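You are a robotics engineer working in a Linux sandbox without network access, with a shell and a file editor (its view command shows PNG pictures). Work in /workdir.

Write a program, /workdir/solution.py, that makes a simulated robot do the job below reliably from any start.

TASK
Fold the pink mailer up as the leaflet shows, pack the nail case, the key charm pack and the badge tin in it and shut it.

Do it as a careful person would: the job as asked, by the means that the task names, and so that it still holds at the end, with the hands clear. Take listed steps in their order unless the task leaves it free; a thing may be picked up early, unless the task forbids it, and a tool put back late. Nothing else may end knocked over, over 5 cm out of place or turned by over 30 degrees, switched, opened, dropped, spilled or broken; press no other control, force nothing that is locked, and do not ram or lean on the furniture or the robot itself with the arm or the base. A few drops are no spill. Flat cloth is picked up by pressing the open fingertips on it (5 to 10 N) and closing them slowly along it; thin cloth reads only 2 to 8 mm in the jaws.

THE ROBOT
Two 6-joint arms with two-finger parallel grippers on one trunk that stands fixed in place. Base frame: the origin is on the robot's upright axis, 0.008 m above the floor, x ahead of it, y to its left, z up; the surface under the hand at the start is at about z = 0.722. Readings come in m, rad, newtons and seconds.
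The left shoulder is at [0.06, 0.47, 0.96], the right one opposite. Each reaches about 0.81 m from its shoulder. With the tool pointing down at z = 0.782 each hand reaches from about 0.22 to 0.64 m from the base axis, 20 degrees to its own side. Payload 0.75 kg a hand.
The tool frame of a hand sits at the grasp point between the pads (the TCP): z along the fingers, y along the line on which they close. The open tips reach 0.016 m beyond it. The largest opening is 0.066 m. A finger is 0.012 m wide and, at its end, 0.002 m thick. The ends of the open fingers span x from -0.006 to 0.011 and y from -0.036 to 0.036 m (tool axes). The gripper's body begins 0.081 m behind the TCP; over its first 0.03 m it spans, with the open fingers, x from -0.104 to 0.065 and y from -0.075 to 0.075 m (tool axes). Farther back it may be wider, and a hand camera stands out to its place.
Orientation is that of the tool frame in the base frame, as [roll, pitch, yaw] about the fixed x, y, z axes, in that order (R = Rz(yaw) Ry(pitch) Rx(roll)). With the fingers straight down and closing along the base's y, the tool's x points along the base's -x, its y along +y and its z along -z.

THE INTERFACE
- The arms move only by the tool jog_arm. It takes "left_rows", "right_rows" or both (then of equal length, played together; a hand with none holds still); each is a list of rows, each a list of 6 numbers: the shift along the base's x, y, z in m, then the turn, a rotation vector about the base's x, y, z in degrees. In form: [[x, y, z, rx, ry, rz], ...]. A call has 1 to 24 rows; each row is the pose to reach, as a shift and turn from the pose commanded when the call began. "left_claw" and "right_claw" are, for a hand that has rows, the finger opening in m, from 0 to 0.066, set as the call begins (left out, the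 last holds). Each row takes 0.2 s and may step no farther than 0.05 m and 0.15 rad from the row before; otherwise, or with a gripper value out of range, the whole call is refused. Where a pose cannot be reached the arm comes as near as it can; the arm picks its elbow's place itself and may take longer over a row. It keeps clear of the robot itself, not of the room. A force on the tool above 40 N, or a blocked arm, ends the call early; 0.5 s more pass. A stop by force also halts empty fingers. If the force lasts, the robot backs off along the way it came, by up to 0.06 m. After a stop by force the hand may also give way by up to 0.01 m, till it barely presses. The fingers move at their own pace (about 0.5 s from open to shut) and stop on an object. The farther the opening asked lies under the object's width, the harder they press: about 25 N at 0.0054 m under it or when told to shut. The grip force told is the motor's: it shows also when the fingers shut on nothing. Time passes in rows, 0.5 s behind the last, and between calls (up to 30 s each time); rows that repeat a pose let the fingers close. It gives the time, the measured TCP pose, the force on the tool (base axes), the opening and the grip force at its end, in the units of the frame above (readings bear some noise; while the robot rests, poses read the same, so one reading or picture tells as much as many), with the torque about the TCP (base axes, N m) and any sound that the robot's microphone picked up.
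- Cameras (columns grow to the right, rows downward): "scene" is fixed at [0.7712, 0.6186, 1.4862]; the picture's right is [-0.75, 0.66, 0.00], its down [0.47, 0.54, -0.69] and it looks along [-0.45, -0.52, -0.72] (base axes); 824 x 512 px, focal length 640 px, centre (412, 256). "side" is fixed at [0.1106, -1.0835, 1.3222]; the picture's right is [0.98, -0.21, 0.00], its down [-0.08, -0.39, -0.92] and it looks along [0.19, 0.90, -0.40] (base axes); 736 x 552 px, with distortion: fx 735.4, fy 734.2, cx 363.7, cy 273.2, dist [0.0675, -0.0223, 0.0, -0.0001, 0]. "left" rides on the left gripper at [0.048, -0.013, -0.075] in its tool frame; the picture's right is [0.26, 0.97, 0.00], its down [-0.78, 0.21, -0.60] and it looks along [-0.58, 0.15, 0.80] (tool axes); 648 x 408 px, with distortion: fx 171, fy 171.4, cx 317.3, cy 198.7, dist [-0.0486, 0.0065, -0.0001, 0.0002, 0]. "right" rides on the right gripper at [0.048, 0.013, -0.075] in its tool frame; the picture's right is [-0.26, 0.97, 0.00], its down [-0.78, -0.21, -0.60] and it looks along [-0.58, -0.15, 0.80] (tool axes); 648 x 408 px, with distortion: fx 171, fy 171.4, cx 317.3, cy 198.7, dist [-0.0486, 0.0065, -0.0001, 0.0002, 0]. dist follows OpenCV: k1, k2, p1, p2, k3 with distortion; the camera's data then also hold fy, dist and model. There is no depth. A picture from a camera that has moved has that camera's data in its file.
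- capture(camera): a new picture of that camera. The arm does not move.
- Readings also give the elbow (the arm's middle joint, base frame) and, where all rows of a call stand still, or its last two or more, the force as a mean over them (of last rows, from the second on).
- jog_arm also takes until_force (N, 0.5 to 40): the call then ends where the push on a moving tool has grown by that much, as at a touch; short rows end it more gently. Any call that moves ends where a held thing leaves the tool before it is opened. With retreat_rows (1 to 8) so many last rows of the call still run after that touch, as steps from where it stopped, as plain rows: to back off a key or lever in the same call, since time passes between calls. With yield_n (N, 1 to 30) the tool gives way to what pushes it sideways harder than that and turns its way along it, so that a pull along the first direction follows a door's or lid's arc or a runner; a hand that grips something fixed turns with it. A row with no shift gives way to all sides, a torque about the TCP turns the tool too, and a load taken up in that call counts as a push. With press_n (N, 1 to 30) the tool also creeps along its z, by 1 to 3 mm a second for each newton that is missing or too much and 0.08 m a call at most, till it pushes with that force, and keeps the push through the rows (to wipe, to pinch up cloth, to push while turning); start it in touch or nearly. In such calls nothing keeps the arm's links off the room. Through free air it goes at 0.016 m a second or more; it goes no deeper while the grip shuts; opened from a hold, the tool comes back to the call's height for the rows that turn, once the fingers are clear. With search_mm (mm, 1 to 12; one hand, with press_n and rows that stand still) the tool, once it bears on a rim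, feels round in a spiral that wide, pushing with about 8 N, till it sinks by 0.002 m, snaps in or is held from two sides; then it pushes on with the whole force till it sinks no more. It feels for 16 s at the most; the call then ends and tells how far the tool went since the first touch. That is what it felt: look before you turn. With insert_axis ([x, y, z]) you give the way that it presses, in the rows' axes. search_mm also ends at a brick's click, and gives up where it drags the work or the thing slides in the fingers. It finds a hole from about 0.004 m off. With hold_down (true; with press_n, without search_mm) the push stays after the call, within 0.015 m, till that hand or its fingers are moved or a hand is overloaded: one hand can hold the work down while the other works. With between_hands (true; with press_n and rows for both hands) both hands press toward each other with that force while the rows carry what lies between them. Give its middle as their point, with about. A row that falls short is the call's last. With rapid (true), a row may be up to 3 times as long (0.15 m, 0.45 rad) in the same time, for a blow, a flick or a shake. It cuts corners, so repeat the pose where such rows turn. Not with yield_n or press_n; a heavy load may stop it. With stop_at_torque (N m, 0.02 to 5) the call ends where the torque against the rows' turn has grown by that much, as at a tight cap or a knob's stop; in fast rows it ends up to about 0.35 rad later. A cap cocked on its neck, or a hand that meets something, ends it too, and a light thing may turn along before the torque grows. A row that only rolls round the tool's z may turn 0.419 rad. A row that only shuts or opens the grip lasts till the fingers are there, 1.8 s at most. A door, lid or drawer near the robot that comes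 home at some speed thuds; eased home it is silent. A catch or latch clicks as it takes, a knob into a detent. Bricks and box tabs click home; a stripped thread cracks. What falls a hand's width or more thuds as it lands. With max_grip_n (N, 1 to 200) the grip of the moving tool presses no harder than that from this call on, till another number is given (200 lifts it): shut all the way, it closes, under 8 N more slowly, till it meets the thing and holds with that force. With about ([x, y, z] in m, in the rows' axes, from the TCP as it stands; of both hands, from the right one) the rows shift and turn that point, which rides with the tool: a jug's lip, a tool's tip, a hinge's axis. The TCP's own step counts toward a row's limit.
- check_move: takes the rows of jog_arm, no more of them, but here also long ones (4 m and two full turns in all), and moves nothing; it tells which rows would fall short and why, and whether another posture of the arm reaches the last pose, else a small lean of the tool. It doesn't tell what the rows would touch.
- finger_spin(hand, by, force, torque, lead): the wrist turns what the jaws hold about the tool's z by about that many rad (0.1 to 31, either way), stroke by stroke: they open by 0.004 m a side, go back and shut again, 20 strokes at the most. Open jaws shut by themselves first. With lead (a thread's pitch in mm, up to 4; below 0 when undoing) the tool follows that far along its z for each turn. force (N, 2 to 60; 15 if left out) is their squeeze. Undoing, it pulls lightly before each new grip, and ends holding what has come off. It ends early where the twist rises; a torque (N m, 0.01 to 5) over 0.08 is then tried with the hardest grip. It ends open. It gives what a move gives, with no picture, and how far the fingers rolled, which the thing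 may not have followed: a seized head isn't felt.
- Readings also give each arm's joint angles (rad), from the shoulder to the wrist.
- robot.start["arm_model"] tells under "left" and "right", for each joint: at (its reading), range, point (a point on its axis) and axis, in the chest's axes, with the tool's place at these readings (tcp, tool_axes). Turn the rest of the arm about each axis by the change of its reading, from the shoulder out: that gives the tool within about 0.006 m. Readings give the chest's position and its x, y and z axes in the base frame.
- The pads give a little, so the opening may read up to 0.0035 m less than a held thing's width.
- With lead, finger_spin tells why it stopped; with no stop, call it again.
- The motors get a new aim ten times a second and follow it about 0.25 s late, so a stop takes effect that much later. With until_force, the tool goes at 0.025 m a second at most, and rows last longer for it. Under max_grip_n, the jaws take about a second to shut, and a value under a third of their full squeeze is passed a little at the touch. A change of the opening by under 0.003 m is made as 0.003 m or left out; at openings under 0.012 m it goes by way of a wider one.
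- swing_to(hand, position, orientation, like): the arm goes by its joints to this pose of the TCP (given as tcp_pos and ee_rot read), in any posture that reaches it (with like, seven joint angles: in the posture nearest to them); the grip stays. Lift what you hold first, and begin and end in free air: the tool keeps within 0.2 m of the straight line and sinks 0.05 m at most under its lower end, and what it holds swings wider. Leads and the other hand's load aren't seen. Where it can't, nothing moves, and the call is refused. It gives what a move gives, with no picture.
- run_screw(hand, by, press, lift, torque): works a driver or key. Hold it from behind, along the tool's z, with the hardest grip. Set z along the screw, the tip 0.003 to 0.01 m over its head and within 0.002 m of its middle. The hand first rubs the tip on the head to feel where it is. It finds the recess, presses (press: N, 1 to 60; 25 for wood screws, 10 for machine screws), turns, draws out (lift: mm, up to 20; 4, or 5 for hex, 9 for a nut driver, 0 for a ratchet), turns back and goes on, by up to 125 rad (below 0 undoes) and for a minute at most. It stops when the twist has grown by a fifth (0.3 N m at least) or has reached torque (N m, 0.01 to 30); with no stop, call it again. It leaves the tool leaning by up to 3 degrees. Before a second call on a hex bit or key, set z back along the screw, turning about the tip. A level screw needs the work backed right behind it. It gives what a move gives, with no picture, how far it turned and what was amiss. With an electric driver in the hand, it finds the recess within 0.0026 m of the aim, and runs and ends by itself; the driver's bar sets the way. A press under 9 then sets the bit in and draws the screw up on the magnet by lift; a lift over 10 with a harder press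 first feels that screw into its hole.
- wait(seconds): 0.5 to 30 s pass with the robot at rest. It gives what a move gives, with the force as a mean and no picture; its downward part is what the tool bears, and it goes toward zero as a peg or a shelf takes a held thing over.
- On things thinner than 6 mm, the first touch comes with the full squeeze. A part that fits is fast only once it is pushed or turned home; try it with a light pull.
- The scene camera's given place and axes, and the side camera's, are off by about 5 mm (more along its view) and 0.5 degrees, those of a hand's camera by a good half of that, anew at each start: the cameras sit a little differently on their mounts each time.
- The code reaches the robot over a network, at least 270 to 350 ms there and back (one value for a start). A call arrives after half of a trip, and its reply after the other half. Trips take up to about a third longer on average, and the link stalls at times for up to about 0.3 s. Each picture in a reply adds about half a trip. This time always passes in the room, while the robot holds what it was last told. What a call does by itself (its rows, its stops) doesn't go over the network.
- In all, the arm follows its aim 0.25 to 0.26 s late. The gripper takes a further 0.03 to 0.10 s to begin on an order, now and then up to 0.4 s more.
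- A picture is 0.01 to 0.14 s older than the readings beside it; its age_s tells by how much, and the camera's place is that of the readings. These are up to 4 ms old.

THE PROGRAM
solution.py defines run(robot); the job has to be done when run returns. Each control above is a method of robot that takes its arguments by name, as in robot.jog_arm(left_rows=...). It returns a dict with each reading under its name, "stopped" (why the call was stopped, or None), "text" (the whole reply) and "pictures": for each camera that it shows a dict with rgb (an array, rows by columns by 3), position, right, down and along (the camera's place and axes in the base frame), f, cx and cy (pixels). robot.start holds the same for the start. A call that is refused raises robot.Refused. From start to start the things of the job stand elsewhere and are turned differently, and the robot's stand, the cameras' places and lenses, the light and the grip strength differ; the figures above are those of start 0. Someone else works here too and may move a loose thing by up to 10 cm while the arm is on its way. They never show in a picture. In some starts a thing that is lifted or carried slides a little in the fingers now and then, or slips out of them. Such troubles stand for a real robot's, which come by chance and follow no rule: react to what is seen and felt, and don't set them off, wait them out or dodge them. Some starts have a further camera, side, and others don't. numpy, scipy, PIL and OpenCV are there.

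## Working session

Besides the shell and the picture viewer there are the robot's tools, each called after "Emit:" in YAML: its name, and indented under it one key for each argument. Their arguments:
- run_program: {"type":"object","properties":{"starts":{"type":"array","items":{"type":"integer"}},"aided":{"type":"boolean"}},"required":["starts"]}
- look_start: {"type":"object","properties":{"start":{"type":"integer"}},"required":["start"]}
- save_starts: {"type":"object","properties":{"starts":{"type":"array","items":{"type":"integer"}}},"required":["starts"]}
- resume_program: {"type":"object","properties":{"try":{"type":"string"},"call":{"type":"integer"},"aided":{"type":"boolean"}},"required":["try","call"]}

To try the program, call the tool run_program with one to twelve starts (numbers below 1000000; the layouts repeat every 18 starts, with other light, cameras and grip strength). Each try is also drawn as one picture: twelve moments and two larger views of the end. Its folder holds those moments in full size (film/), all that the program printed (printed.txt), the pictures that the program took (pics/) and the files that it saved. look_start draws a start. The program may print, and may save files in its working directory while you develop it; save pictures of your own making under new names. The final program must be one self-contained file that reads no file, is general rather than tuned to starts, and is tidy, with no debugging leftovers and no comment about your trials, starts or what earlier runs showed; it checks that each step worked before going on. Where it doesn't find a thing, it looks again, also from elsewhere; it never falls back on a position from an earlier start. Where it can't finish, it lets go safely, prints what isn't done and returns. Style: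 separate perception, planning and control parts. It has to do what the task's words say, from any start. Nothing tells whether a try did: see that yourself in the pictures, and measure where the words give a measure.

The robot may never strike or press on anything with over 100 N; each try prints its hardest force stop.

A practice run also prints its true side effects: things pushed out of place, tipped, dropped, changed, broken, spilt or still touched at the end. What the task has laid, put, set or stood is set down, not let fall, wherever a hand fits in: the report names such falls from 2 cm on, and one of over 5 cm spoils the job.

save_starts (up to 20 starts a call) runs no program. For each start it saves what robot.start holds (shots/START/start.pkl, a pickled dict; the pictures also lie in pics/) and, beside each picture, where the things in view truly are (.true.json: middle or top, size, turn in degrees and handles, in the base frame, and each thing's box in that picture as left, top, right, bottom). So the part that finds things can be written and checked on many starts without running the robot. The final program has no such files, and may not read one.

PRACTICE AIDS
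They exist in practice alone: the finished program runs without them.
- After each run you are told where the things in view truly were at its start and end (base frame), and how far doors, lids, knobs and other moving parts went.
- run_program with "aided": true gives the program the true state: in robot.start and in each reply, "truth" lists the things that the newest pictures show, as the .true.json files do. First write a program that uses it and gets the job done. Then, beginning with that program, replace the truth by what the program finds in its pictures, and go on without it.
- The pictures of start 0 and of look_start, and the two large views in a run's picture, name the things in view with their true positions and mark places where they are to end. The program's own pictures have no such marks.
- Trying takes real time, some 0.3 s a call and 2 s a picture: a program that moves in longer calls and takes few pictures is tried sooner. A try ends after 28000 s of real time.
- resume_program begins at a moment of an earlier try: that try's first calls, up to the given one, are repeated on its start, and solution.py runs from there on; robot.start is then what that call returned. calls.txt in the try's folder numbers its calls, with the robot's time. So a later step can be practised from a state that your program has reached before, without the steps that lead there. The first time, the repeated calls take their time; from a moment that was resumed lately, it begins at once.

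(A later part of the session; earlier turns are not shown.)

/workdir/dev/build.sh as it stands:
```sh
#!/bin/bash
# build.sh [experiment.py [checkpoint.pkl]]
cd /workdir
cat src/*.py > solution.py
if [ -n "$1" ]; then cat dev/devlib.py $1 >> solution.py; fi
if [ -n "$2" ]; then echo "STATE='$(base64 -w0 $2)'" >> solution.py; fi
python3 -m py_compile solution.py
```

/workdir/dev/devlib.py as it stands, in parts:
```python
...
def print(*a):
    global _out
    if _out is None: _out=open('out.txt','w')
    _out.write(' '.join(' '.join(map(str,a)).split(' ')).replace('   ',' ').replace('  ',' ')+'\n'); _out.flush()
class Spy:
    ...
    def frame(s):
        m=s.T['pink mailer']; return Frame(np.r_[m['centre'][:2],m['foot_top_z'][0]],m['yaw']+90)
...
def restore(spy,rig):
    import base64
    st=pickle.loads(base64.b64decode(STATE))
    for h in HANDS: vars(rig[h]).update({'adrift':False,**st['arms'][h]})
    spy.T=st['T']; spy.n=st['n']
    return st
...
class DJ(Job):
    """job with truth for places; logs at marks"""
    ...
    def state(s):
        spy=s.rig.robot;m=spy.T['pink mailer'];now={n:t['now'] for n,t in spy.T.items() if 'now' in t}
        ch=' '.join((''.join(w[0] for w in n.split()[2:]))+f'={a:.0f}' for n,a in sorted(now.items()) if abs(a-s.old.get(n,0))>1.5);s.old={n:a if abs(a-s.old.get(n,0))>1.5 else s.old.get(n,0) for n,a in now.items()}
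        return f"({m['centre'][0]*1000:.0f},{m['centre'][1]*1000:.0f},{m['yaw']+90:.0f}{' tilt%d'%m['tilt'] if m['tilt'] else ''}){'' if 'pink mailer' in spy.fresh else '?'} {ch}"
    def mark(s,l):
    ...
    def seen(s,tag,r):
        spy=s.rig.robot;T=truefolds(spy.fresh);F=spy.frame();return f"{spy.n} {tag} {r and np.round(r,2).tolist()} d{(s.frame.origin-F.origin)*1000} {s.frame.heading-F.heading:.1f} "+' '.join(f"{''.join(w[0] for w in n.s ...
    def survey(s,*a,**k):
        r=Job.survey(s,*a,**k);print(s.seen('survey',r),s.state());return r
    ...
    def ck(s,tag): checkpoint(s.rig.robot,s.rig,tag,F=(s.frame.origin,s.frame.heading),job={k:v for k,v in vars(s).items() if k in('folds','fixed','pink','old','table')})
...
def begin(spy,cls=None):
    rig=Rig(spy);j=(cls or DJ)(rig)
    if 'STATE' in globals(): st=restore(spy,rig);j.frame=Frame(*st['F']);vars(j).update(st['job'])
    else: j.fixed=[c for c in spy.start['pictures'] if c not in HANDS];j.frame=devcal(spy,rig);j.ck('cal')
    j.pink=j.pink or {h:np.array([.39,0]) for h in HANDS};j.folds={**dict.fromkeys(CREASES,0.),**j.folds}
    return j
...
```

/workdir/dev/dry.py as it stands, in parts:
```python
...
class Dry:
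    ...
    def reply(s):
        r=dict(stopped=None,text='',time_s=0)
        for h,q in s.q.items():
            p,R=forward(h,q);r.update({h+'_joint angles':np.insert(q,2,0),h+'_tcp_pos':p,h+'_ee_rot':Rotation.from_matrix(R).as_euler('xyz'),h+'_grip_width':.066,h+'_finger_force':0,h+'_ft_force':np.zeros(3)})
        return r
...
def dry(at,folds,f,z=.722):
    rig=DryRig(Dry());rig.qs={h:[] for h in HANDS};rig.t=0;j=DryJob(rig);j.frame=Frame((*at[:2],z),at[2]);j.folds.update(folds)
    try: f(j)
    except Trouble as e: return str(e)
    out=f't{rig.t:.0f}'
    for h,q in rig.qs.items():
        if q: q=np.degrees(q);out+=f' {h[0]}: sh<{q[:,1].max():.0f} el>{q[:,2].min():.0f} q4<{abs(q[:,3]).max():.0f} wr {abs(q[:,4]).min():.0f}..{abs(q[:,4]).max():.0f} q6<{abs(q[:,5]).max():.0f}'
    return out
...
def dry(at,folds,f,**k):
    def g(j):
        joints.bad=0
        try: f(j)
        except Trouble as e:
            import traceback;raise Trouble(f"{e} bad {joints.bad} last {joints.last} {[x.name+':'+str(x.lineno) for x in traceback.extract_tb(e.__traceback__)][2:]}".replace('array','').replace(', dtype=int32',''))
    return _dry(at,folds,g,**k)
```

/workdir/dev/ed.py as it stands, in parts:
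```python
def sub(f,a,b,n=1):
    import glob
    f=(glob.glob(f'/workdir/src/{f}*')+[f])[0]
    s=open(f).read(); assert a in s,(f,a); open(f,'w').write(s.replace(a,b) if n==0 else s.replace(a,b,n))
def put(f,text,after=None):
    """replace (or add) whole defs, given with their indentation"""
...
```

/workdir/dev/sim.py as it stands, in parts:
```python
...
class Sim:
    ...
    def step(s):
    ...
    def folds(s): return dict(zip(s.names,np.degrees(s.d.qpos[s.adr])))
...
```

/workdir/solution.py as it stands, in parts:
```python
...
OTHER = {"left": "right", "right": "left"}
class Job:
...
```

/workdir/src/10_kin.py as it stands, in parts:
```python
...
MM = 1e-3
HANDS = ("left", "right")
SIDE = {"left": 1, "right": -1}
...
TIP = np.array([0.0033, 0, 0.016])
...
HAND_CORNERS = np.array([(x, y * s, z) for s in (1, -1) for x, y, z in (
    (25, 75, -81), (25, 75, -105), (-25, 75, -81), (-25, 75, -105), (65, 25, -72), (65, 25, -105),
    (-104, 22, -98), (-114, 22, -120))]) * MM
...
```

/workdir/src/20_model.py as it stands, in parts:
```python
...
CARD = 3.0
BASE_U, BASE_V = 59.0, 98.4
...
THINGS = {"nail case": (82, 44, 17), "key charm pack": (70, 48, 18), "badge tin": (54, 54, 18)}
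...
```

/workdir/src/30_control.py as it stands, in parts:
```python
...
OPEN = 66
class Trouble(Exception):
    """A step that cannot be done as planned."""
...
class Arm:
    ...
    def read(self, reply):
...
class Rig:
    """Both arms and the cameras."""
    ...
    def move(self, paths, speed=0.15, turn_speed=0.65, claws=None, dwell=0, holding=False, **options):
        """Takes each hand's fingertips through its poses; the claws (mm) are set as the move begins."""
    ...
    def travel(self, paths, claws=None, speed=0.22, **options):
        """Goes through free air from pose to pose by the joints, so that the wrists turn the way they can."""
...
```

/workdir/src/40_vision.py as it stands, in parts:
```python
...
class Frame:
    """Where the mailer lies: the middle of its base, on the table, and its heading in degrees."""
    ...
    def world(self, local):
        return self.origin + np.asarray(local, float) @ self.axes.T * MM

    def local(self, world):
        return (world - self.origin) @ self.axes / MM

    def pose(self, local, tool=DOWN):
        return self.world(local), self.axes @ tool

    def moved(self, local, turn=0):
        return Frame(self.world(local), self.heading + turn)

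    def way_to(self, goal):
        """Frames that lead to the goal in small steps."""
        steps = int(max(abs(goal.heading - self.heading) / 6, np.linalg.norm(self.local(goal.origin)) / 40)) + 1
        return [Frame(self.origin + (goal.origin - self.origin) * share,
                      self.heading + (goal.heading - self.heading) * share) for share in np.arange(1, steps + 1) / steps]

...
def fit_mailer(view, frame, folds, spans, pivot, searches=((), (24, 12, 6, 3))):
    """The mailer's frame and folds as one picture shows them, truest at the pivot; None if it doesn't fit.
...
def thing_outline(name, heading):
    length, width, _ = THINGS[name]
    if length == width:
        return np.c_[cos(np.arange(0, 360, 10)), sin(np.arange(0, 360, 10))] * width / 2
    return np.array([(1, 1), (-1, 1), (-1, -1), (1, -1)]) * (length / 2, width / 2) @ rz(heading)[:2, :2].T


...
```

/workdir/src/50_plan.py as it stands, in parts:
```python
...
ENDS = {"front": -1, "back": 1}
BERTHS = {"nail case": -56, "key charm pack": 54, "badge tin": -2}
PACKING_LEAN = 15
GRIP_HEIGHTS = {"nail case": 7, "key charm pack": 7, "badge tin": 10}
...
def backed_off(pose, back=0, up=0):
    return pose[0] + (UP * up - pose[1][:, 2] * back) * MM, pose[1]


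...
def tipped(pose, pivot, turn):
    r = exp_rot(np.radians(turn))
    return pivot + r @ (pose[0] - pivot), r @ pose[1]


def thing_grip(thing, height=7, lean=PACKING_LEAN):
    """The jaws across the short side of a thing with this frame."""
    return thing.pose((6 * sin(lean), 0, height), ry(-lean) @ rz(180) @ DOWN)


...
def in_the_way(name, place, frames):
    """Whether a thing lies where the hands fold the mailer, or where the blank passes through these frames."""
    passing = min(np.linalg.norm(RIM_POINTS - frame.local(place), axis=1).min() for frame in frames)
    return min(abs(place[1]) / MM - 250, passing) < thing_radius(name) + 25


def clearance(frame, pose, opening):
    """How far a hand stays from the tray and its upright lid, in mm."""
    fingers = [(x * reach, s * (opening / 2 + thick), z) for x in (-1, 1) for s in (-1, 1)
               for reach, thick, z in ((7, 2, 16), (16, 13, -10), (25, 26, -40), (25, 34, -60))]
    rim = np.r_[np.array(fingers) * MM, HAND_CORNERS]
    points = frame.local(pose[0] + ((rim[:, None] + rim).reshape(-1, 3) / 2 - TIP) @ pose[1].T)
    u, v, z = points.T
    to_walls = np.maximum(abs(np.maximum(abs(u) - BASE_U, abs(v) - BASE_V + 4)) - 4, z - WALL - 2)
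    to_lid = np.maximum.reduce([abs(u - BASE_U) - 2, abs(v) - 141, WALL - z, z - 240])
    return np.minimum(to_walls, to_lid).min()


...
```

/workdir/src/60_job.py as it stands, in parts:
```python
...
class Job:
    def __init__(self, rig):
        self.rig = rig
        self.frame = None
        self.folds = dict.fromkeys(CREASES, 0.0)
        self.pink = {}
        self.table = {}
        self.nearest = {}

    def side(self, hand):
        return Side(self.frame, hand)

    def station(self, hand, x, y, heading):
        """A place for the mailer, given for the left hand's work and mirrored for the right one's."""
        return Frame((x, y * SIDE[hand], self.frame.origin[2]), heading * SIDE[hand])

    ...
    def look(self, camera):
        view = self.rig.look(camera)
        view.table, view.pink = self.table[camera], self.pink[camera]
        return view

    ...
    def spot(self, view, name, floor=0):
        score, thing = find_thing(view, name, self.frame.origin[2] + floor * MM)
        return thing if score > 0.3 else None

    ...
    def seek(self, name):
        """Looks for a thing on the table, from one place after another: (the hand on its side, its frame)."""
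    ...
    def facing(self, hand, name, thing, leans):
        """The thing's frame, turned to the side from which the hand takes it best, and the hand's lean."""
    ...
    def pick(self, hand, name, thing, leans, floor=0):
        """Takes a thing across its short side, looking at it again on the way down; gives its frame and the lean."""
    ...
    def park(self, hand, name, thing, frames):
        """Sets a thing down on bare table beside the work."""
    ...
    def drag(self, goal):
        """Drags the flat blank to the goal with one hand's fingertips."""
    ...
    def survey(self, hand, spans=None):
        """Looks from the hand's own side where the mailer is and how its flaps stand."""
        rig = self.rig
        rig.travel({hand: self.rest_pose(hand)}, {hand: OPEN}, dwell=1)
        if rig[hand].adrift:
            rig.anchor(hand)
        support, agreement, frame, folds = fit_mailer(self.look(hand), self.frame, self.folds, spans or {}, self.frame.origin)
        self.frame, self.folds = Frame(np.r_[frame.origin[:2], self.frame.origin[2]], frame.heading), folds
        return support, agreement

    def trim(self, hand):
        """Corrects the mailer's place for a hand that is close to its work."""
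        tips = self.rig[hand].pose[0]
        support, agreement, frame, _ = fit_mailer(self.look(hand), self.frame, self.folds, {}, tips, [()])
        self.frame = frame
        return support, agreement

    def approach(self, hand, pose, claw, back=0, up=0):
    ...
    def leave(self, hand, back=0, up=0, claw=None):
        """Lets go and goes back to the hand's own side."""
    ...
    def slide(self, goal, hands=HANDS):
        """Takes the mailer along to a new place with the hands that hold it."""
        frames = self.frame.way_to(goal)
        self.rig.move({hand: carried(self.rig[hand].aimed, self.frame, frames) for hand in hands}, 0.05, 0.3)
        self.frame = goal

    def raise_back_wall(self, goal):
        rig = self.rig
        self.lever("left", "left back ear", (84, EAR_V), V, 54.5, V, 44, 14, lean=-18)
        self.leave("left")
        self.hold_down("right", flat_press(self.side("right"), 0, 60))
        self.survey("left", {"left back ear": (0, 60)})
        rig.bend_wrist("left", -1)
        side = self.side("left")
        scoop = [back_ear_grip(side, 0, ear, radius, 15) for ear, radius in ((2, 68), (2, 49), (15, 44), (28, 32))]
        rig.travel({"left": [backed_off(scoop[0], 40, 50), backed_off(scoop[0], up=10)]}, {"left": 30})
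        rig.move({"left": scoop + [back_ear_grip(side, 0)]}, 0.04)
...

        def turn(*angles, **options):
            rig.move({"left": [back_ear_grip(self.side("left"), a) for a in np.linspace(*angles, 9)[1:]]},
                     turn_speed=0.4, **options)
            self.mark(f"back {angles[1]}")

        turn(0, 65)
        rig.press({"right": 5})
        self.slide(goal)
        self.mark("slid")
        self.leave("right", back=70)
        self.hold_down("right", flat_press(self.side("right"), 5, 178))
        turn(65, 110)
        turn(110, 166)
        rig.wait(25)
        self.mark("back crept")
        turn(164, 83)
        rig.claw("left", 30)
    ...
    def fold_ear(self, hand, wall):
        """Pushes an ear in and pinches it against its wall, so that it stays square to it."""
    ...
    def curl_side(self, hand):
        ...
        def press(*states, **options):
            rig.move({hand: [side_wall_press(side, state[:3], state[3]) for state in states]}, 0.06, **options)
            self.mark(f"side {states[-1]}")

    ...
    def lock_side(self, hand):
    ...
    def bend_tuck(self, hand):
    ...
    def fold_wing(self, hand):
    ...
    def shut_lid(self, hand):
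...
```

```bash
cd /workdir && cat dev/devlib.py dev/dry.py dev/ed.py dev/e15.py dev/e16.py dev/e17.py dev/e18.py dev/ll.py dev/mont.py dev/cl.py dev/pre.py
```

```text
# ---------------- development aids ----------------
import pickle, os, traceback
np.set_printoptions(precision=1,suppress=True,linewidth=170)
_out=None
def print(*a):
    global _out
    if _out is None: _out=open('out.txt','w')
    _out.write(' '.join(' '.join(map(str,a)).split(' ')).replace('   ',' ').replace('  ',' ')+'\n'); _out.flush()
class Spy:
    def __init__(s,robot):
        s.robot=robot; s.start=robot.start; s.Refused=robot.Refused; s.log=[('start',{},robot.start)]; s.T={}; s.n=0; s.take(robot.start)
    def take(s,r):
        s.fresh={t['name']:t for t in r.get('truth',[])}; s.T.update(s.fresh)
    def __getattr__(s,k):
        def f(**kw):
            r=getattr(s.robot,k)(**kw); s.n+=1; s.log.append((k,kw,r)); s.take(r)
            extra=[l for l in r['text'].split('\n') if not l.startswith(('time_s','left_','right_','chest','left joints','right joints','stops so','taken'))]
            if extra: print('NOTE',s.n,extra)
            if k=='capture': cv2.imwrite(f"c{s.n:03d}_{kw['camera']}.png",r['pictures'][kw['camera']]['rgb'][...,::-1])
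            return r
        return f
    def save(s): pickle.dump(s.log,open('log.pkl','wb'))
    def frame(s):
        m=s.T['pink mailer']; return Frame(np.r_[m['centre'][:2],m['foot_top_z'][0]],m['yaw']+90)
    def angles(s):
        m=s.T.get('pink mailer',{})
        return f"{m.get('centre')} y{m.get('yaw',0)+90} t{m.get('tilt')} "+' '.join(''.join(w[0] for w in n.split()[2:])+('=' if n in s.fresh else '~')+f"{t['now']:.0f}" for n,t in sorted(s.T.items()) if 'now' in t and abs(t['now'])>0.5)
def checkpoint(spy,rig,tag,**k):
    st=dict(arms={h:dict(vars(a)) for h,a in rig.arms.items()},T=spy.T,n=spy.n,**k)
    pickle.dump(st,open(f'ck_{tag}.pkl','wb')); print('CHECKPOINT',tag,'call',spy.n)
def restore(spy,rig):
    import base64
    st=pickle.loads(base64.b64decode(STATE))
    for h in HANDS: vars(rig[h]).update({'adrift':False,**st['arms'][h]})
    spy.T=st['T']; spy.n=st['n']
    return st
def run(robot):
    spy=Spy(robot)
    try: main(spy)
    except Exception: print(traceback.format_exc())
    finally: spy.save()
CAL=[((60,40,130),(0,0,0)),((130,110,100),(-35,-10,0)),((40,60,100),(-45,0,40)),((60,160,120),(0,20,70)),((60,30,120),(-20,-15,-50)),((80,200,90),(10,-10,30))]
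def devcal(spy,rig):
    F=spy.frame()
    for h in HANDS: rig.anchor(h)
    park={h:(np.array([0.33,SIDE[h]*0.36,0.98]),DOWN) for h in HANDS}
    rig.move(park,0.22)
    fits=[];mounts={}
    for h,s in SIDE.items():
        for (u,v,z),(a,b,c) in CAL:
            try: rig.move({h:(F.origin+np.array([u,v*s,z])*MM,rx(a*s)@ry(b)@rz(c*s)@DOWN)},0.22,dwell=2)
            except Trouble as e: print(e); continue
            view=rig.look(h); m=fit_mount(view,rig[h].width); mounts[h]=max(m,mounts.get(h,m),key=lambda e:e[2]); H,n=fit_camera_to_blank(view,F); fits.append((view,H))
        rig.move({h:park[h]},0.22)
    x,F2,err=solve_calibration(fits,mounts,F)
    for h,c in zip(HANDS,x): rig[h].offset,rig[h].mount=c
    print('cal',err,[(m[0][:3]*1000,m[2]) for m in mounts.values()],x[:,1,:3].ravel()*1000)
    return F2
class DJ(Job):
    """job with truth for places; logs at marks"""
    quiet=('pry ','load');skip=();cams=('scene',);old={}
    def state(s):
        spy=s.rig.robot;m=spy.T['pink mailer'];now={n:t['now'] for n,t in spy.T.items() if 'now' in t}
        ch=' '.join((''.join(w[0] for w in n.split()[2:]))+f'={a:.0f}' for n,a in sorted(now.items()) if abs(a-s.old.get(n,0))>1.5);s.old={n:a if abs(a-s.old.get(n,0))>1.5 else s.old.get(n,0) for n,a in now.items()}
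        return f"({m['centre'][0]*1000:.0f},{m['centre'][1]*1000:.0f},{m['yaw']+90:.0f}{' tilt%d'%m['tilt'] if m['tilt'] else ''}){'' if 'pink mailer' in spy.fresh else '?'} {ch}"
    def mark(s,l):
        spy=s.rig.robot
        if l.startswith(s.skip): return
        if l.startswith(s.quiet):
            s.trail=getattr(s,'trail','')+f"{l[4:].replace(' ','')}:{'q%.0f/w%.1f'%max((b.squeeze,b.width) for b in s.rig.arms.values() if b.push.any())} ";return
        if getattr(s,'trail',''): print('  ',s.trail);s.trail=''
        for c in s.cams:
            if c in HANDS or c in s.fixed: spy.capture(camera=c)
        print(spy.n,l,f"t{s.rig.reply['time_s']:.0f}",s.state(),'|',*[f"{h[0]} w{a.width:.0f} q{a.squeeze:.0f} F{np.int32(a.force)} e{np.int32(np.round((a.pose[0]-a.aimed[0])*1000))}" for h,a in s.rig.arms.items() if np.linalg.norm(s.frame.local(a.pose[0]))<265])
    def seen(s,tag,r):
        spy=s.rig.robot;T=truefolds(spy.fresh);F=spy.frame();return f"{spy.n} {tag} {r and np.round(r,2).tolist()} d{(s.frame.origin-F.origin)*1000} {s.frame.heading-F.heading:.1f} "+' '.join(f"{''.join(w[0] for w in n.split())}:{s.folds[n]:.0f}/{a:.0f}" for n,a in T.items() if abs(s.folds[n]-a)>4)
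    def survey(s,*a,**k):
        r=Job.survey(s,*a,**k);print(s.seen('survey',r),s.state());return r
    def trim(s,*a,**k):
        r=Job.trim(s,*a,**k);print(s.seen('trim',r));return r
    def ck(s,tag): checkpoint(s.rig.robot,s.rig,tag,F=(s.frame.origin,s.frame.heading),job={k:v for k,v in vars(s).items() if k in('folds','fixed','pink','old','table')})
def truefolds(T):
    return {n[12:].replace('lid wing','wing').replace('wall top','top').replace(' wall','').replace(' flap',''):t['now'] for n,t in T.items() if 'now' in t}
def begin(spy,cls=None):
    rig=Rig(spy);j=(cls or DJ)(rig)
    if 'STATE' in globals(): st=restore(spy,rig);j.frame=Frame(*st['F']);vars(j).update(st['job'])
    else: j.fixed=[c for c in spy.start['pictures'] if c not in HANDS];j.frame=devcal(spy,rig);j.ck('cal')
    j.pink=j.pink or {h:np.array([.39,0]) for h in HANDS};j.folds={**dict.fromkeys(CREASES,0.),**j.folds}
    return j
def items(j,seen={}):
    spy=j.rig.robot;F=spy.frame();print(*[f"{n[:4]}{'' if n in spy.fresh else '?'} {np.int32(np.round(F.local(np.array(spy.T[n]['centre']))))} {(spy.T[n]['yaw']-F.heading+45)%90-45:.0f}"+(f" seen {np.int32(np.round(j.frame.local(seen[n].origin)[:2]))} {(seen[n].heading-j.frame.heading+45)%90-45:.0f};" if seen.get(n) else ';') for n in THINGS])
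# kinematic dry run: dry((x,y,heading),folds,lambda j:...) -> joint margins
exec(open('/workdir/dev/pre.py').read())
class Dry:
    class Refused(Exception): pass
    def __init__(s):
        s.q={h:inverse(h,np.array([.33,SIDE[h]*.33,.98]),DOWN) for h in HANDS};s.start=s.reply()
    def reply(s):
        r=dict(stopped=None,text='',time_s=0)
        for h,q in s.q.items():
            p,R=forward(h,q);r.update({h+'_joint angles':np.insert(q,2,0),h+'_tcp_pos':p,h+'_ee_rot':Rotation.from_matrix(R).as_euler('xyz'),h+'_grip_width':.066,h+'_finger_force':0,h+'_ft_force':np.zeros(3)})
        return r
    def wait(s,seconds): return s.reply()
    def swing_to(s,hand,position,orientation,like=None):
        if like: s.q[hand]=np.delete(like,2)*0+inverse(hand,*forward(hand,s.q[hand]),np.sign(like[5]))
        return s.reply()
class DryRig(Rig):
    def play(s,rows,options):
        s.t+=.2*max(map(len,rows.values()))+.85
        for h,own in rows.items():
            s.qs[h]+=[r[0] for r in own];s[h].aim,s[h].lean,s[h].command=own[-1];s[h].slack=False;s.robot.q[h]=own[-1][0]
        s.note(s.robot.reply());return ''
class DryJob(Job):
    def survey(s,h,*a,**k): s.rig.travel({h:s.rest_pose(h)})
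    def trim(s,*a,**k): pass
def dry(at,folds,f,z=.722):
    rig=DryRig(Dry());rig.qs={h:[] for h in HANDS};rig.t=0;j=DryJob(rig);j.frame=Frame((*at[:2],z),at[2]);j.folds.update(folds)
    try: f(j)
    except Trouble as e: return str(e)
    out=f't{rig.t:.0f}'
    for h,q in rig.qs.items():
        if q: q=np.degrees(q);out+=f' {h[0]}: sh<{q[:,1].max():.0f} el>{q[:,2].min():.0f} q4<{abs(q[:,3]).max():.0f} wr {abs(q[:,4]).min():.0f}..{abs(q[:,4]).max():.0f} q6<{abs(q[:,5]).max():.0f}'
    return out
_j=Arm.joints
def joints(s,p):
    r=_j(s,p);q=inverse(s.hand,p[0]-p[1]@TIP,p[1],s.bent);joints.last=joints.last[-1:]+[None if q is None else np.int32(np.degrees(q))]
    if r is None: joints.bad=joints.last[-1]
    return r
Arm.joints=joints;joints.last=[];joints.bad=0
_dry=dry
def dry(at,folds,f,**k):
    def g(j):
        joints.bad=0
        try: f(j)
        except Trouble as e:
            import traceback;raise Trouble(f"{e} bad {joints.bad} last {joints.last} {[x.name+':'+str(x.lineno) for x in traceback.extract_tb(e.__traceback__)][2:]}".replace('array','').replace(', dtype=int32',''))
    return _dry(at,folds,g,**k)
def sub(f,a,b,n=1):
    import glob
    f=(glob.glob(f'/workdir/src/{f}*')+[f])[0]
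    s=open(f).read(); assert a in s,(f,a); open(f,'w').write(s.replace(a,b) if n==0 else s.replace(a,b,n))
def put(f,text,after=None):
    """replace (or add) whole defs, given with their indentation"""
    import re,glob
    f=(glob.glob(f'/workdir/src/{f}*')+[f])[0]
    text=text.strip('\n')+'\n';ind=re.match(' *',text).group()
    s=open(f).read()
    def span(name):
        m=re.search(rf'^{ind}(def|class) {name}\b.*\n((({ind} .*)|)\n)*',s,re.M)
        return m and (m.start(),m.start()+len(m.group().rstrip('\n'))+1)
    for part in re.split(rf'^(?={ind}(?:def|class) )',text,flags=re.M)[1:]:
        name=re.match(r' *\w+ (\w+)',part).group(1);part=part.rstrip('\n')+'\n';sp=span(name);gap='\n' if ind else '\n\n'
        if sp: s=s[:sp[0]]+part+s[sp[1]:]
        else:
            e=span(after)[1] if after else len(s.rstrip('\n'))+1
            s=s[:e]+gap+part+s[e:]
        after=name
    open(f,'w').write(s)
def drop(f,*names):
    import re,glob
    f=(glob.glob(f'/workdir/src/{f}*')+[f])[0];s=open(f).read()
    for name in names:
        s,n=re.subn(rf'^( *)(def|class) {name}\b.*\n(((\1 .*)|)\n)*','',s,count=1,flags=re.M);assert n,name
    open(f,'w').write(s)
def main(spy):
    j=begin(spy)
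    j.raise_back_wall(Frame((.41,0,j.frame.origin[2]),0)); j.ck('back')
    j.raise_front_wall(); j.ck('front')
    for h in HANDS: j.start_side(h)
    j.hold_front_wall('left'); j.survey('right'); j.ck('held')
    for w in('front','back'): j.fold_ear('right',w)
    j.survey('right',{'back':(55,90)}); j.ck('ears')
    j.curl_side('right'); j.ck('curl')
    j.lock_side('right'); j.ck('lock')
    j.leave('right',up=60,claw=30);j.folds.update({'right '+n:90 for n in('outer','top','inner')});j.survey('right');j.mark('end');j.ck('end')
def main(spy):
    j=begin(spy);j.skip=("side g","side l","side (84","side (90, 65, 15")
    j.leave('left',back=50,claw=30); j.survey('right')
    j.hold_front_wall('right'); j.survey('left'); j.ck('held')
    for w in('front','back'): j.fold_ear('left',w)
    j.survey('left'); j.ck('ears')
    j.curl_side('left'); j.ck('curl')
    j.lock_side('left'); j.survey('left')
    j.leave('right',back=50,claw=30); j.survey('right');j.mark('end');j.ck('end')
def main(spy):
    j=begin(spy);j.skip=('over','left ','pushed','picked','tuck g','tuck 55','wing pu');rig=j.rig
    for name,hand in zip(THINGS,('right','right','left')):
        j.survey(hand);t=j.spot(j.look(hand),name) or Frame(np.r_[spy.T[name]['centre'][:2],j.frame.origin[2]],spy.T[name]['yaw']+90*('key' in name))
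        j.pack(hand,name,t,BERTHS[name] if hand=='right' else np.mean([j.frame.local(seen[n].origin)[1] for n in list(THINGS)[:2]])*0+gap);items(j,j.inspect(hand))
        if 'key' in name: j.spread(hand);seen=j.inspect(hand);items(j,seen);gap=np.mean([j.frame.local(seen[n].origin)[1] for n in list(THINGS)[:2]])-1
        rig.move({hand:thing_grip(j.frame.moved((-25,195*SIDE[hand],170)))})
        if 'key' in name: j.survey(hand);j.ck('two')
    j.survey('left');j.survey('right');j.ck('packed')
    j.hold_side('right');j.survey('left')
    j.bend_tuck('left');j.fold_wing('left');j.leave('right',back=15,up=35,claw=30);j.survey('right');j.survey('left',{'tuck':(20,90)})
    j.hold_side('left');j.survey('right');j.fold_wing('right');j.leave('left',back=15,up=35,claw=30);j.survey('right');j.survey('left');j.ck('wings')
    j.shut_lid('left');j.ck('lid')
def main(spy):
    j=begin(spy);rig=j.rig;j.skip=('lid 0','lid 8','lid 18','lid 30','lid 42')
    j.shut_lid('left');items(j);j.ck('lid')
    rig.press({'left':0});j.mark('unpressed');rig.move({'left':backed_off(rig['left'].aimed,up=40)},0.02);j.mark('up');rig.wait(5);j.mark('later')
# ll.py run first last ck : per call tip place in the checkpoint's frame, force, width, truth of box/items
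exec(open('/workdir/dev/pre.py').read())
d=glob.glob('/workdir/runs/'+sys.argv[1]+'*')[0];log=pickle.load(open(d+'/log.pkl','rb'));st=pickle.load(open(sys.argv[4],'rb'));n0=int(sys.argv[5]) if len(sys.argv)>5 else st['n'];F=Frame(*st['F'])
for i,(k,kw,r) in enumerate(log):
    if int(sys.argv[2])<=i+n0<=int(sys.argv[3]) and k!='capture':
        o=f'{i+n0}'
        for h in HANDS:
            if h+'_rows' in kw: a=Arm(h,r);a.offset=st['arms'][h]['offset'];o+=f' {h[0]}{np.int32(np.round(F.local(a.pose[0])))} F{np.int32(a.force)} w{a.width:.1f} q{a.squeeze:.0f}'
        print(o,*[f"{t['name'][:4]}{np.int32(np.array(t['centre'])*1000)}" for t in r.get('truth',[]) if t['name'] in('pink mailer',*THINGS)])
import sys,glob,cv2,numpy as np
def montage(ims,cols,out,labels=None):
    h=max(i.shape[0] for i in ims);w=max(i.shape[1] for i in ims)
    M=np.zeros((h*((len(ims)+cols-1)//cols),w*cols,3),np.uint8)
    for k,i in enumerate(ims):
        y,x=k//cols*h,k%cols*w
        M[y:y+i.shape[0],x:x+i.shape[1]]=i
        if labels: cv2.putText(M,labels[k],(x+3,y+14),0,0.5,(0,255,255),1,cv2.LINE_AA)
    cv2.imwrite(out,M)
if __name__=='__main__':
    cols=int(sys.argv[1]);sc=float(sys.argv[2]);fs=sys.argv[3:]
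    crop=None
    if ',' in fs[0]: crop=list(map(int,fs[0].split(',')));fs=fs[1:]
    ims=[cv2.imread(f) for f in fs]
    if crop: ims=[i[crop[1]:crop[3],crop[0]:crop[2]] for i in ims]
    ims=[cv2.resize(i,None,fx=sc,fy=sc,interpolation=cv2.INTER_AREA if sc<1 else cv2.INTER_CUBIC) for i in ims]
    montage(ims,cols,'/workdir/view/a.png',[f.split('/')[-3][-9:]+' '+f.split('/')[-1][:-4] for f in fs])
# geometric clearance of planned poses: clear(tag,{hand:(pose,width[,bent])},folds)
exec(open('/workdir/dev/sim.py').read())
sim=Sim((.41,0,0));F=Frame((.41,0,TZ),0);L=Side(F,'left');R=Side(F,'right')
def clear(tag,hands,folds,lim=10):
    m,d=sim.m,sim.d;d.qpos[:7]=[.41,0,TZ+.0015,1,0,0,0];out=[]
    for n in sim.names: d.joint(n).qpos[0]=np.radians(folds.get(n,0))
    for h,(p,w,*b) in hands.items():
        q=inverse(h,p[0]-p[1]@TIP,p[1],*b)
        if q is None: print(tag,h,'out of reach');return
        out.append(f'{h[0]}q{np.int32(np.degrees(q[2:]))}'.replace('  ',' ')+('PLAT' if meets_platform(h,q) else ''))
        for i in range(6): d.joint(f'{h}{i}').qpos[0]=q[i]
        for i in range(2): d.joint(f'{h}f{i}').qpos[0]=w/2000
    mujoco.mj_kinematics(m,d);nm=lambda g:m.geom(g).name.replace('left ','L').replace('right ','R').replace('finger','f')
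    own={h:[g for g in range(m.ngeom) if m.geom_contype[g]==(2 if h=='left' else 4)] for h in hands};rest=[g for g in range(m.ngeom) if m.geom_contype[g]==1]
    for h in hands:
        for a in own[h]:
            for b in rest+(own.get('right',[]) if h=='left' else []):
                x=mujoco.mj_geomDistance(m,d,a,b,.05,None)*1000
                if x!=0 and x<lim+(10 if b not in rest else 0): out.append(f'{nm(a)}/{nm(b)}:{x:.0f}')
    print(tag,*out)
def box_state(left=0,right=0,**k):
    f={'front':90,'back':90}
    for h,s in(('left',left),('right',right)):
        if s>=1: f.update({h+' front ear':90,h+' back ear':90})
        f.update({h+' outer':90,h+' top':90,h+' inner':90} if s==2 else {h+' inner':17})
    return {**f,**{a.replace('_',' '):b for a,b in k.items()}}
import sys,pickle,glob,json,time,numpy as np
exec(''.join(open(f).read() for f in sorted(glob.glob('/workdir/src/*.py'))))
np.set_printoptions(precision=1,suppress=True,linewidth=170)
sys.path.insert(0,'/workdir/dev')
from mont import montage
def logviews(d,names=HANDS):
    log=pickle.load(open(d+'/log.pkl','rb'));last=log[0][2]
    for i,(k,kw,r) in enumerate(log):
        if k!='capture': last=r;continue
        h=kw['camera']
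        if h in names:
            v=View(r['pictures'][h],h);v.n=i;v.truth=r.get('truth')
            if h in HANDS: a=Arm(h,last);v.ride(a);v.width=a.width
            yield v
def draw(v,F,folds,col=(0,255,255),im=None):
    im=v.rgb[...,::-1].copy() if im is None else im;r,t=stacked_frames(folds)
    for p in v.project(F.world(np.einsum('nij,nj->ni',r[RIM_PANELS],RIM_POINTS)+t[RIM_PANELS])):
        if np.isfinite(p).all() and 0<=p[0]<im.shape[1]-1 and 0<=p[1]<im.shape[0]-1: im[int(p[1]+.5),int(p[0]+.5)]=col
    return im
def calviews(d,st,names=HANDS):
    for v in logviews(d,names):
        if v.name in HANDS:
            a=st['arms'][v.name];v.place,v.axes=v.carried(a['offset'],a['mount']);p,R=forward(v.name,v.q+a['offset']);v.tip=p+R@TIP
        yield v
def short(folds,lim=1.5): return ' '.join((''.join(w[0] for w in n.split()) if ' ' in n else n)+f'={a:.0f}' for n,a in folds.items() if abs(a)>lim)
```

```bash
cd /workdir && cat > /tmp/p1.py <<'EOF'
exec(open('/workdir/dev/ed.py').read())
put('50','''
def berth_grip(berth, name, above=0):
    """The grip on a thing at its berth; beside a side wall it is tipped, so that the fingers clear that wall."""
    outward = np.round(BERTHS[name] / 55)
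    grip = thing_grip(berth, GRIP_HEIGHTS[name] + (0 if outward else 5))
    grip = tipped(grip, berth.world(-V * outward * THINGS[name][1] / 2), berth.axes @ U * outward * 18)
    return backed_off(grip, above)
''',after='thing_grip')
put('60','''
    def trim(self, hand):
        """Corrects the mailer's place for a hand that is close to its work; gives the picture."""
        view = self.look(hand)
        *self.fit, self.frame, _ = fit_mailer(view, self.frame, self.folds, {}, self.rig[hand].pose[0], [()])
        return view
''')
sub('60','''        support, agreement, frame, folds = fit_mailer(self.look(hand), self.frame, self.folds, spans or {}, self.frame.origin)
        self.frame, self.folds = Frame(np.r_[frame.origin[:2], self.frame.origin[2]], frame.heading), folds
        return support, agreement
''','''        *self.fit, frame, folds = fit_mailer(self.look(hand), self.frame, self.folds, spans or {}, self.frame.origin)
        self.frame, self.folds = Frame(np.r_[frame.origin[:2], self.frame.origin[2]], frame.heading), folds
''')
sub('60','''    def raise_back_wall(self, goal):
        rig = self.rig
''','''    def raise_back_wall(self):
        rig = self.rig
''')
sub('60','''        self.slide(goal)
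        self.mark("slid")''','''        self.slide(self.station("left", 0.41, 0, 0))
        self.mark("slid")''')
sub('60','''        self.nearest = {}
''','''        self.nearest = {}
        self.holder = None
        self.packed = {}
''')
put('60','''
    def release(self):
        """Takes the hand off that holds the mailer."""
        hand, self.holder = self.holder, None
        if hand:
            self.leave(hand, claw=30, **({"back": 15, "up": 35} if self.packed else {"back": 50}))
            self.survey(hand)

    def steady_for(self, hand):
        """Has the other hand hold the mailer, and this one look where it then lies."""
        other = OTHER[hand]
        if self.holder != other:
            self.release()
            self.survey(other)
            (self.hold_side if self.packed else self.hold_front_wall)(other)
            self.holder = other
        self.survey(hand)
''',after='hold_side')
put('60','''
    def fold_ears(self, hand):
        self.steady_for(hand)
        for wall in ENDS:
            self.fold_ear(hand, wall)
        self.survey(hand)
''',after='fold_ear')
put('60','''
    def roll_side(self, hand):
        self.steady_for(hand)
        self.curl_side(hand)
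        self.lock_side(hand)
        self.survey(hand)

    def inspect(self, hand):
        """Looks into the tray and notes where the things lie in it, in its own frame."""
        self.rig.move({hand: thing_grip(self.frame.moved((-12, 0, 100)))}, claws={hand: OPEN}, dwell=1)
        view = self.trim(hand)
        self.packed = {}
        for name in THINGS:
            thing = self.spot(view, name, CARD)
            if thing and np.all(abs(self.frame.local(thing.origin)[:2]) < (BASE_U, BASE_V)):
                self.packed[name] = Frame(self.frame.local(thing.origin) * MM, thing.heading - self.frame.heading)

    def berth(self, name):
        """Where a thing is to lie; the tin goes midway between the other two."""
        v = BERTHS[name]
        if name == "badge tin":
            spans = [self.packed[other].origin[1] / MM + thing_outline(other, self.packed[other].heading)[:, 1]
                     for other in THINGS if other != name]
            v = (spans[0].max() + spans[1].min()) / 2
        return self.frame.moved((3, v, CARD))

    def pack(self, name):
        rig, width = self.rig, THINGS[name][1]
        self.release()
        hand, thing = self.seek(name)
        if not self.facing(hand, name, thing, [PACKING_LEAN]):
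            self.park(hand, name, thing, [self.frame])
            hand, thing = self.seek(name)
        self.survey(hand)
        thing, _ = self.pick(hand, name, thing, [PACKING_LEAN])

        def over(v, height):
            return thing_grip(self.frame.moved((-16, v, height)), GRIP_HEIGHTS[name])

        rig.travel({hand: [thing_grip(thing, GRIP_HEIGHTS[name] + 28), over(230 * SIDE[hand], 28),
                           over(170 * SIDE[hand], 76)]}, speed=0.12, holding=True)
        rig.move({hand: over(BERTHS[name] / 2, 76)}, 0.12, holding=True, dwell=1)
        self.trim(hand)
        rig.move({hand: [berth_grip(self.berth(name), name, above) for above in (60, 14)]}, 0.08, holding=True)
        rig.move({hand: berth_grip(self.berth(name), name)}, 0.03, dwell=1)
        self.mark("lowered " + name)
        rig.move({}, claws={hand: width + 5}, max_grip_n=200, dwell=3)
        rig.move({hand: [berth_grip(self.berth(name), name, above) for above in (20, 75)]}, 0.06)
        self.inspect(hand)
        self.mark("packed " + name)
        rig.move({hand: thing_grip(self.frame.moved((-25, 195 * SIDE[hand], 170)))})
        if name not in self.packed:
            raise Trouble(f"the {name} is not in the mailer")
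''',after='lock_side')
put('60','''
    def fold_lid_flaps(self, hand):
        self.steady_for(hand)
        if self.folds["tuck"] < 35:
            self.bend_tuck(hand)
        self.fold_wing(hand)
        self.survey(hand)
''',after='fold_wing')
put('60','''
    def shut(self):
        rig, hand = self.rig, "left"
        self.steady_for(OTHER[hand])
        rig.press({hand: 0})
        self.slide(self.station(hand, 0.385, 0.06, 0), [hand])
        self.release()
        self.shut_lid(hand)
        rig.press({hand: 0})
        rig.move({hand: backed_off(rig[hand].aimed, up=25)}, 0.02)
        self.folds.update(lid=90, tuck=90)
        self.leave(hand, up=30)
        self.survey(hand, {"lid": (30, 92)})

    def steps(self):
        """The whole job, in the leaflet's order: (what it does, method, arguments)."""
        return [("find the mailer", self.find_mailer),
                ("measure the arms against the mailer", self.calibrate, 5),
                ("lay the mailer square", self.square_blank),
                ("measure the arms finely", self.calibrate),
                ("raise the back wall", self.raise_back_wall),
                ("raise the front wall", self.raise_front_wall),
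                *((f"lift the {hand} side's edge", self.start_side, hand) for hand in HANDS),
                *((f"fold the {hand} ears in", self.fold_ears, hand) for hand in HANDS),
                *((f"roll the {hand} side over and lock it", self.roll_side, hand) for hand in HANDS[::-1]),
                *((f"pack the {name}", self.pack, name) for name in THINGS),
                *((f"bend the lid's {hand} flaps", self.fold_lid_flaps, hand) for hand in HANDS),
                ("shut the lid", self.shut)]
''',after='shut_lid')

s=open('/workdir/dev/devlib.py').read()
a=s.index('CAL=[((60');b=s.index('class DJ')
s=s[:a]+s[b:]
s=s.replace("""r=Job.survey(s,*a,**k);print(s.seen('survey',r),s.state());return r""","""r=Job.survey(s,*a,**k);print(s.seen('survey '+a[0][0],s.fit),s.state());return r""")
s=s.replace("""print(s.seen('trim',r));return r""","""print(s.seen('trim '+a[0][0],s.fit));return r""")
s=s.replace("""if k in('folds','fixed','pink','old','table')})""","""if k not in('rig','frame','skip','packed')},packed={n:(f.origin,f.heading) for n,f in s.packed.items()})""")
a=s.index('def begin');b=s.index('def items')
s=s[:a]+'''def begin(spy,cls=None):
    rig=Rig(spy);j=(cls or DJ)(rig);j.done=0;j.fixed=['scene']
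    if 'STATE' in globals():
        st=restore(spy,rig);j.frame=Frame(*st['F']);vars(j).update(st['job']);j.packed={n:Frame(*f) for n,f in st.get('packed',{}).items()}
    return j
def go(j,last=99):
    for i,(name,step,*args) in enumerate(j.steps()):
        if j.done<=i<last:
            step(*args);j.done=i+1;print('STEP',i,name,f"t{j.rig.reply['time_s']:.0f}",j.state(full=True),'call',j.rig.robot.n);j.ck(str(i))
            if 'pack' in name or 'square' in name: items(j)
def items(j):
    spy=j.rig.robot;F=spy.frame();seen=j.packed;print('ITEMS',*[f"{n[:4]}{'' if n in spy.fresh else '?'} {np.int32(np.round(F.local(np.array(spy.T[n]['centre']))))} {(spy.T[n]['yaw']-F.heading+45)%90-45:.0f}"+(f" seen {np.int32(np.round(seen[n].origin[:2]*1000))} {(seen[n].heading+45)%90-45:.0f};" if seen.get(n) else ';') for n in THINGS if n in spy.T])
'''
s=s.replace("; print('CHECKPOINT',tag,'call',spy.n)","")
s=s.replace("""    def state(s):
""","""    def state(s,full=False):
        if full: s.old={}
""")
open('/workdir/dev/devlib.py','w').write(s)
EOF
python3 /tmp/p1.py && cat > dev/e20.py <<'EOF'
def main(spy):
    j=begin(spy);j.cams=();go(j,4)
EOF
dev/build.sh dev/e20.py && cat > /tmp/d1.py <<'EOF'
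exec(open('/workdir/dev/dry.py').read())
L={0:(.271,.04,27),1:(.37,.096,-17),2:(.249,-.12,-15),3:(.429,0,11),4:(.324,-.076,-16),5:(.304,-.131,1),6:(.29,.016,10),7:(.271,-.224,-5),8:(.322,.01,2),9:(.353,.04,-39),10:(.393,-.059,66),11:(.329,-.038,-2),12:(.333,.034,18),13:(.331,-.068,-27),14:(.346,-.045,77),15:(.375,-.093,-35),16:(.391,-.03,63),17:(.44,.213,81)}
for k,at in L.items():
    tr={}
    for f in glob.glob(f'/workdir/shots/{k}/pics/*.true.json'):
        d=json.load(open(f))
        for t in (d if isinstance(d,list) else d.get('things',d.get('truth',[]))): tr[t['name']]=t
    F=Frame((*at[:2],.722),at[2]);fr=F.way_to(Frame((.33,.01,.722),0))
    print(k,dry(at,{},lambda j:j.drag(j.station('left',.33,.01,0))),[(n[:4],np.round(tr[n]['centre'][:2],2).tolist(),'WAY' if in_the_way(n,np.r_[tr[n]['centre'][:2],.722],fr) else '') for n in THINGS if n in tr])
F=Frame((.395,0,.722),0)
for n in THINGS:
    print(n,[round(clearance(F,berth_grip(F.moved((3,BERTHS[n],3)),n,a),THINGS[n][1]+5),1) for a in (0,14,30,60,75)])
EOF
python3 /tmp/d1.py
```

```text
0 t21 r: sh<50 el>78 q4<28 wr 32..73 q6<85 [('nail', [0.5, -0.11], 'WAY'), ('key ', [0.49, -0.24], 'WAY'), ('badg', [0.25, 0.39], '')]
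1 t22 l: sh<46 el>85 q4<30 wr 39..80 q6<110 [('nail', [0.47, -0.24], 'WAY'), ('key ', [0.33, -0.33], ''), ('badg', [0.56, 0.34], '')]
2 t23 r: sh<52 el>72 q4<51 wr 25..73 q6<106 [('nail', [0.29, -0.51], ''), ('key ', [0.44, -0.38], ''), ('badg', [0.25, 0.17], 'WAY')]
3 t20 r: sh<50 el>77 q4<25 wr 30..73 q6<55 [('nail', [0.43, -0.33], ''), ('key ', [0.62, -0.34], ''), ('badg', [0.4, 0.41], '')]
4 t19 r: sh<47 el>82 q4<35 wr 37..73 q6<95 [('nail', [0.56, -0.39], ''), ('key ', [0.46, -0.51], ''), ('badg', [0.44, 0.22], 'WAY')]
5 t22 r: sh<47 el>81 q4<42 wr 31..73 q6<103 [('nail', [0.51, -0.36], ''), ('key ', [0.49, -0.5], ''), ('badg', [0.35, 0.3], 'WAY')]
6 t19 r: sh<44 el>88 q4<28 wr 32..72 q6<69 [('nail', [0.22, -0.37], ''), ('key ', [0.54, -0.19], 'WAY'), ('badg', [0.32, 0.45], '')]
7 t26 r: sh<52 el>72 q4<46 wr 32..83 q6<128 [('nail', [0.56, -0.46], ''), ('key ', [0.39, -0.46], ''), ('badg', [0.39, 0.25], 'WAY')]
8 t18 l: sh<44 el>88 q4<30 wr 36..73 q6<78 [('nail', [0.36, -0.32], 'WAY'), ('key ', [0.47, -0.35], ''), ('badg', [0.43, 0.26], 'WAY')]
9 t20 r: sh<47 el>81 q4<28 wr 27..73 q6<76 [('nail', [0.29, -0.34], ''), ('key ', [0.58, -0.27], 'WAY'), ('badg', [0.38, 0.38], '')]
10 t23 l: sh<50 el>77 q4<28 wr 30..73 q6<93 [('nail', [0.48, -0.51], ''), ('key ', [0.42, -0.28], 'WAY'), ('badg', [0.32, 0.26], 'WAY')]
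11 t19 r: sh<47 el>82 q4<33 wr 34..73 q6<79 [('nail', [0.42, -0.42], ''), ('key ', [0.52, -0.44], ''), ('badg', [0.29, 0.29], 'WAY')]
12 t19 l: sh<45 el>88 q4<31 wr 36..73 q6<92 [('nail', [0.55, -0.14], 'WAY'), ('key ', [0.3, -0.42], ''), ('badg', [0.4, 0.34], '')]
13 t20 r: sh<44 el>88 q4<35 wr 31..73 q6<90 [('nail', [0.3, -0.45], ''), ('key ', [0.42, -0.36], ''), ('badg', [0.34, 0.23], 'WAY')]
14 t24 l: sh<54 el>68 q4<29 wr 24..76 q6<106 [('nail', [0.4, -0.25], 'WAY'), ('key ', [0.3, -0.32], 'WAY'), ('badg', [0.37, 0.32], '')]
15 t20 r: sh<44 el>88 q4<34 wr 31..73 q6<91 [('nail', [0.4, -0.35], ''), ('key ', [0.43, -0.47], ''), ('badg', [0.38, 0.19], 'WAY')]
16 t22 l: sh<49 el>78 q4<29 wr 27..73 q6<93 [('nail', [0.42, -0.27], 'WAY'), ('key ', [0.34, -0.37], ''), ('badg', [0.33, 0.46], '')]
17 t25 l: sh<45 el>84 q4<32 wr 36..86 q6<134 [('nail', [0.42, -0.12], 'WAY'), ('key ', [0.45, -0.32], 'WAY'), ('badg', [0.26, 0.43], '')]
nail case [np.float64(-3.7), np.float64(0.9), np.float64(10.0), np.float64(18.1), np.float64(22.5)]
key charm pack [np.float64(-3.7), np.float64(0.9), np.float64(10.0), np.float64(18.1), np.float64(22.5)]
badge tin [np.float64(-2.8), np.float64(7.6), np.float64(18.2), np.float64(26.4), np.float64(30.2)]
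```

```bash
cd /workdir && cat > /tmp/p2.py <<'EOF'
exec(open('/workdir/dev/ed.py').read())
sub('50','''    rim = np.r_[np.array(fingers) * MM, HAND_CORNERS]
    points = frame.local(pose[0] + ((rim[:, None] + rim).reshape(-1, 3) / 2 - TIP) @ pose[1].T)
    u, v, z = points.T
''','''    points = np.vstack([(part[:, None] + part).reshape(-1, 3) / 2 for part in (np.array(fingers) * MM, HAND_CORNERS)])
    u, v, z = frame.local(pose[0] + (points - TIP) @ pose[1].T).T
''')
EOF
python3 /tmp/p2.py; python3 /tmp/d1.py | tail -3; dev/build.sh dev/e20.py
```

```text
nail case [np.float64(6.1), np.float64(9.1), np.float64(10.0), np.float64(18.1), np.float64(22.5)]
key charm pack [np.float64(6.3), np.float64(9.1), np.float64(10.0), np.float64(18.1), np.float64(22.5)]
badge tin [np.float64(15.1), np.float64(14.1), np.float64(18.2), np.float64(26.4), np.float64(30.2)]
```

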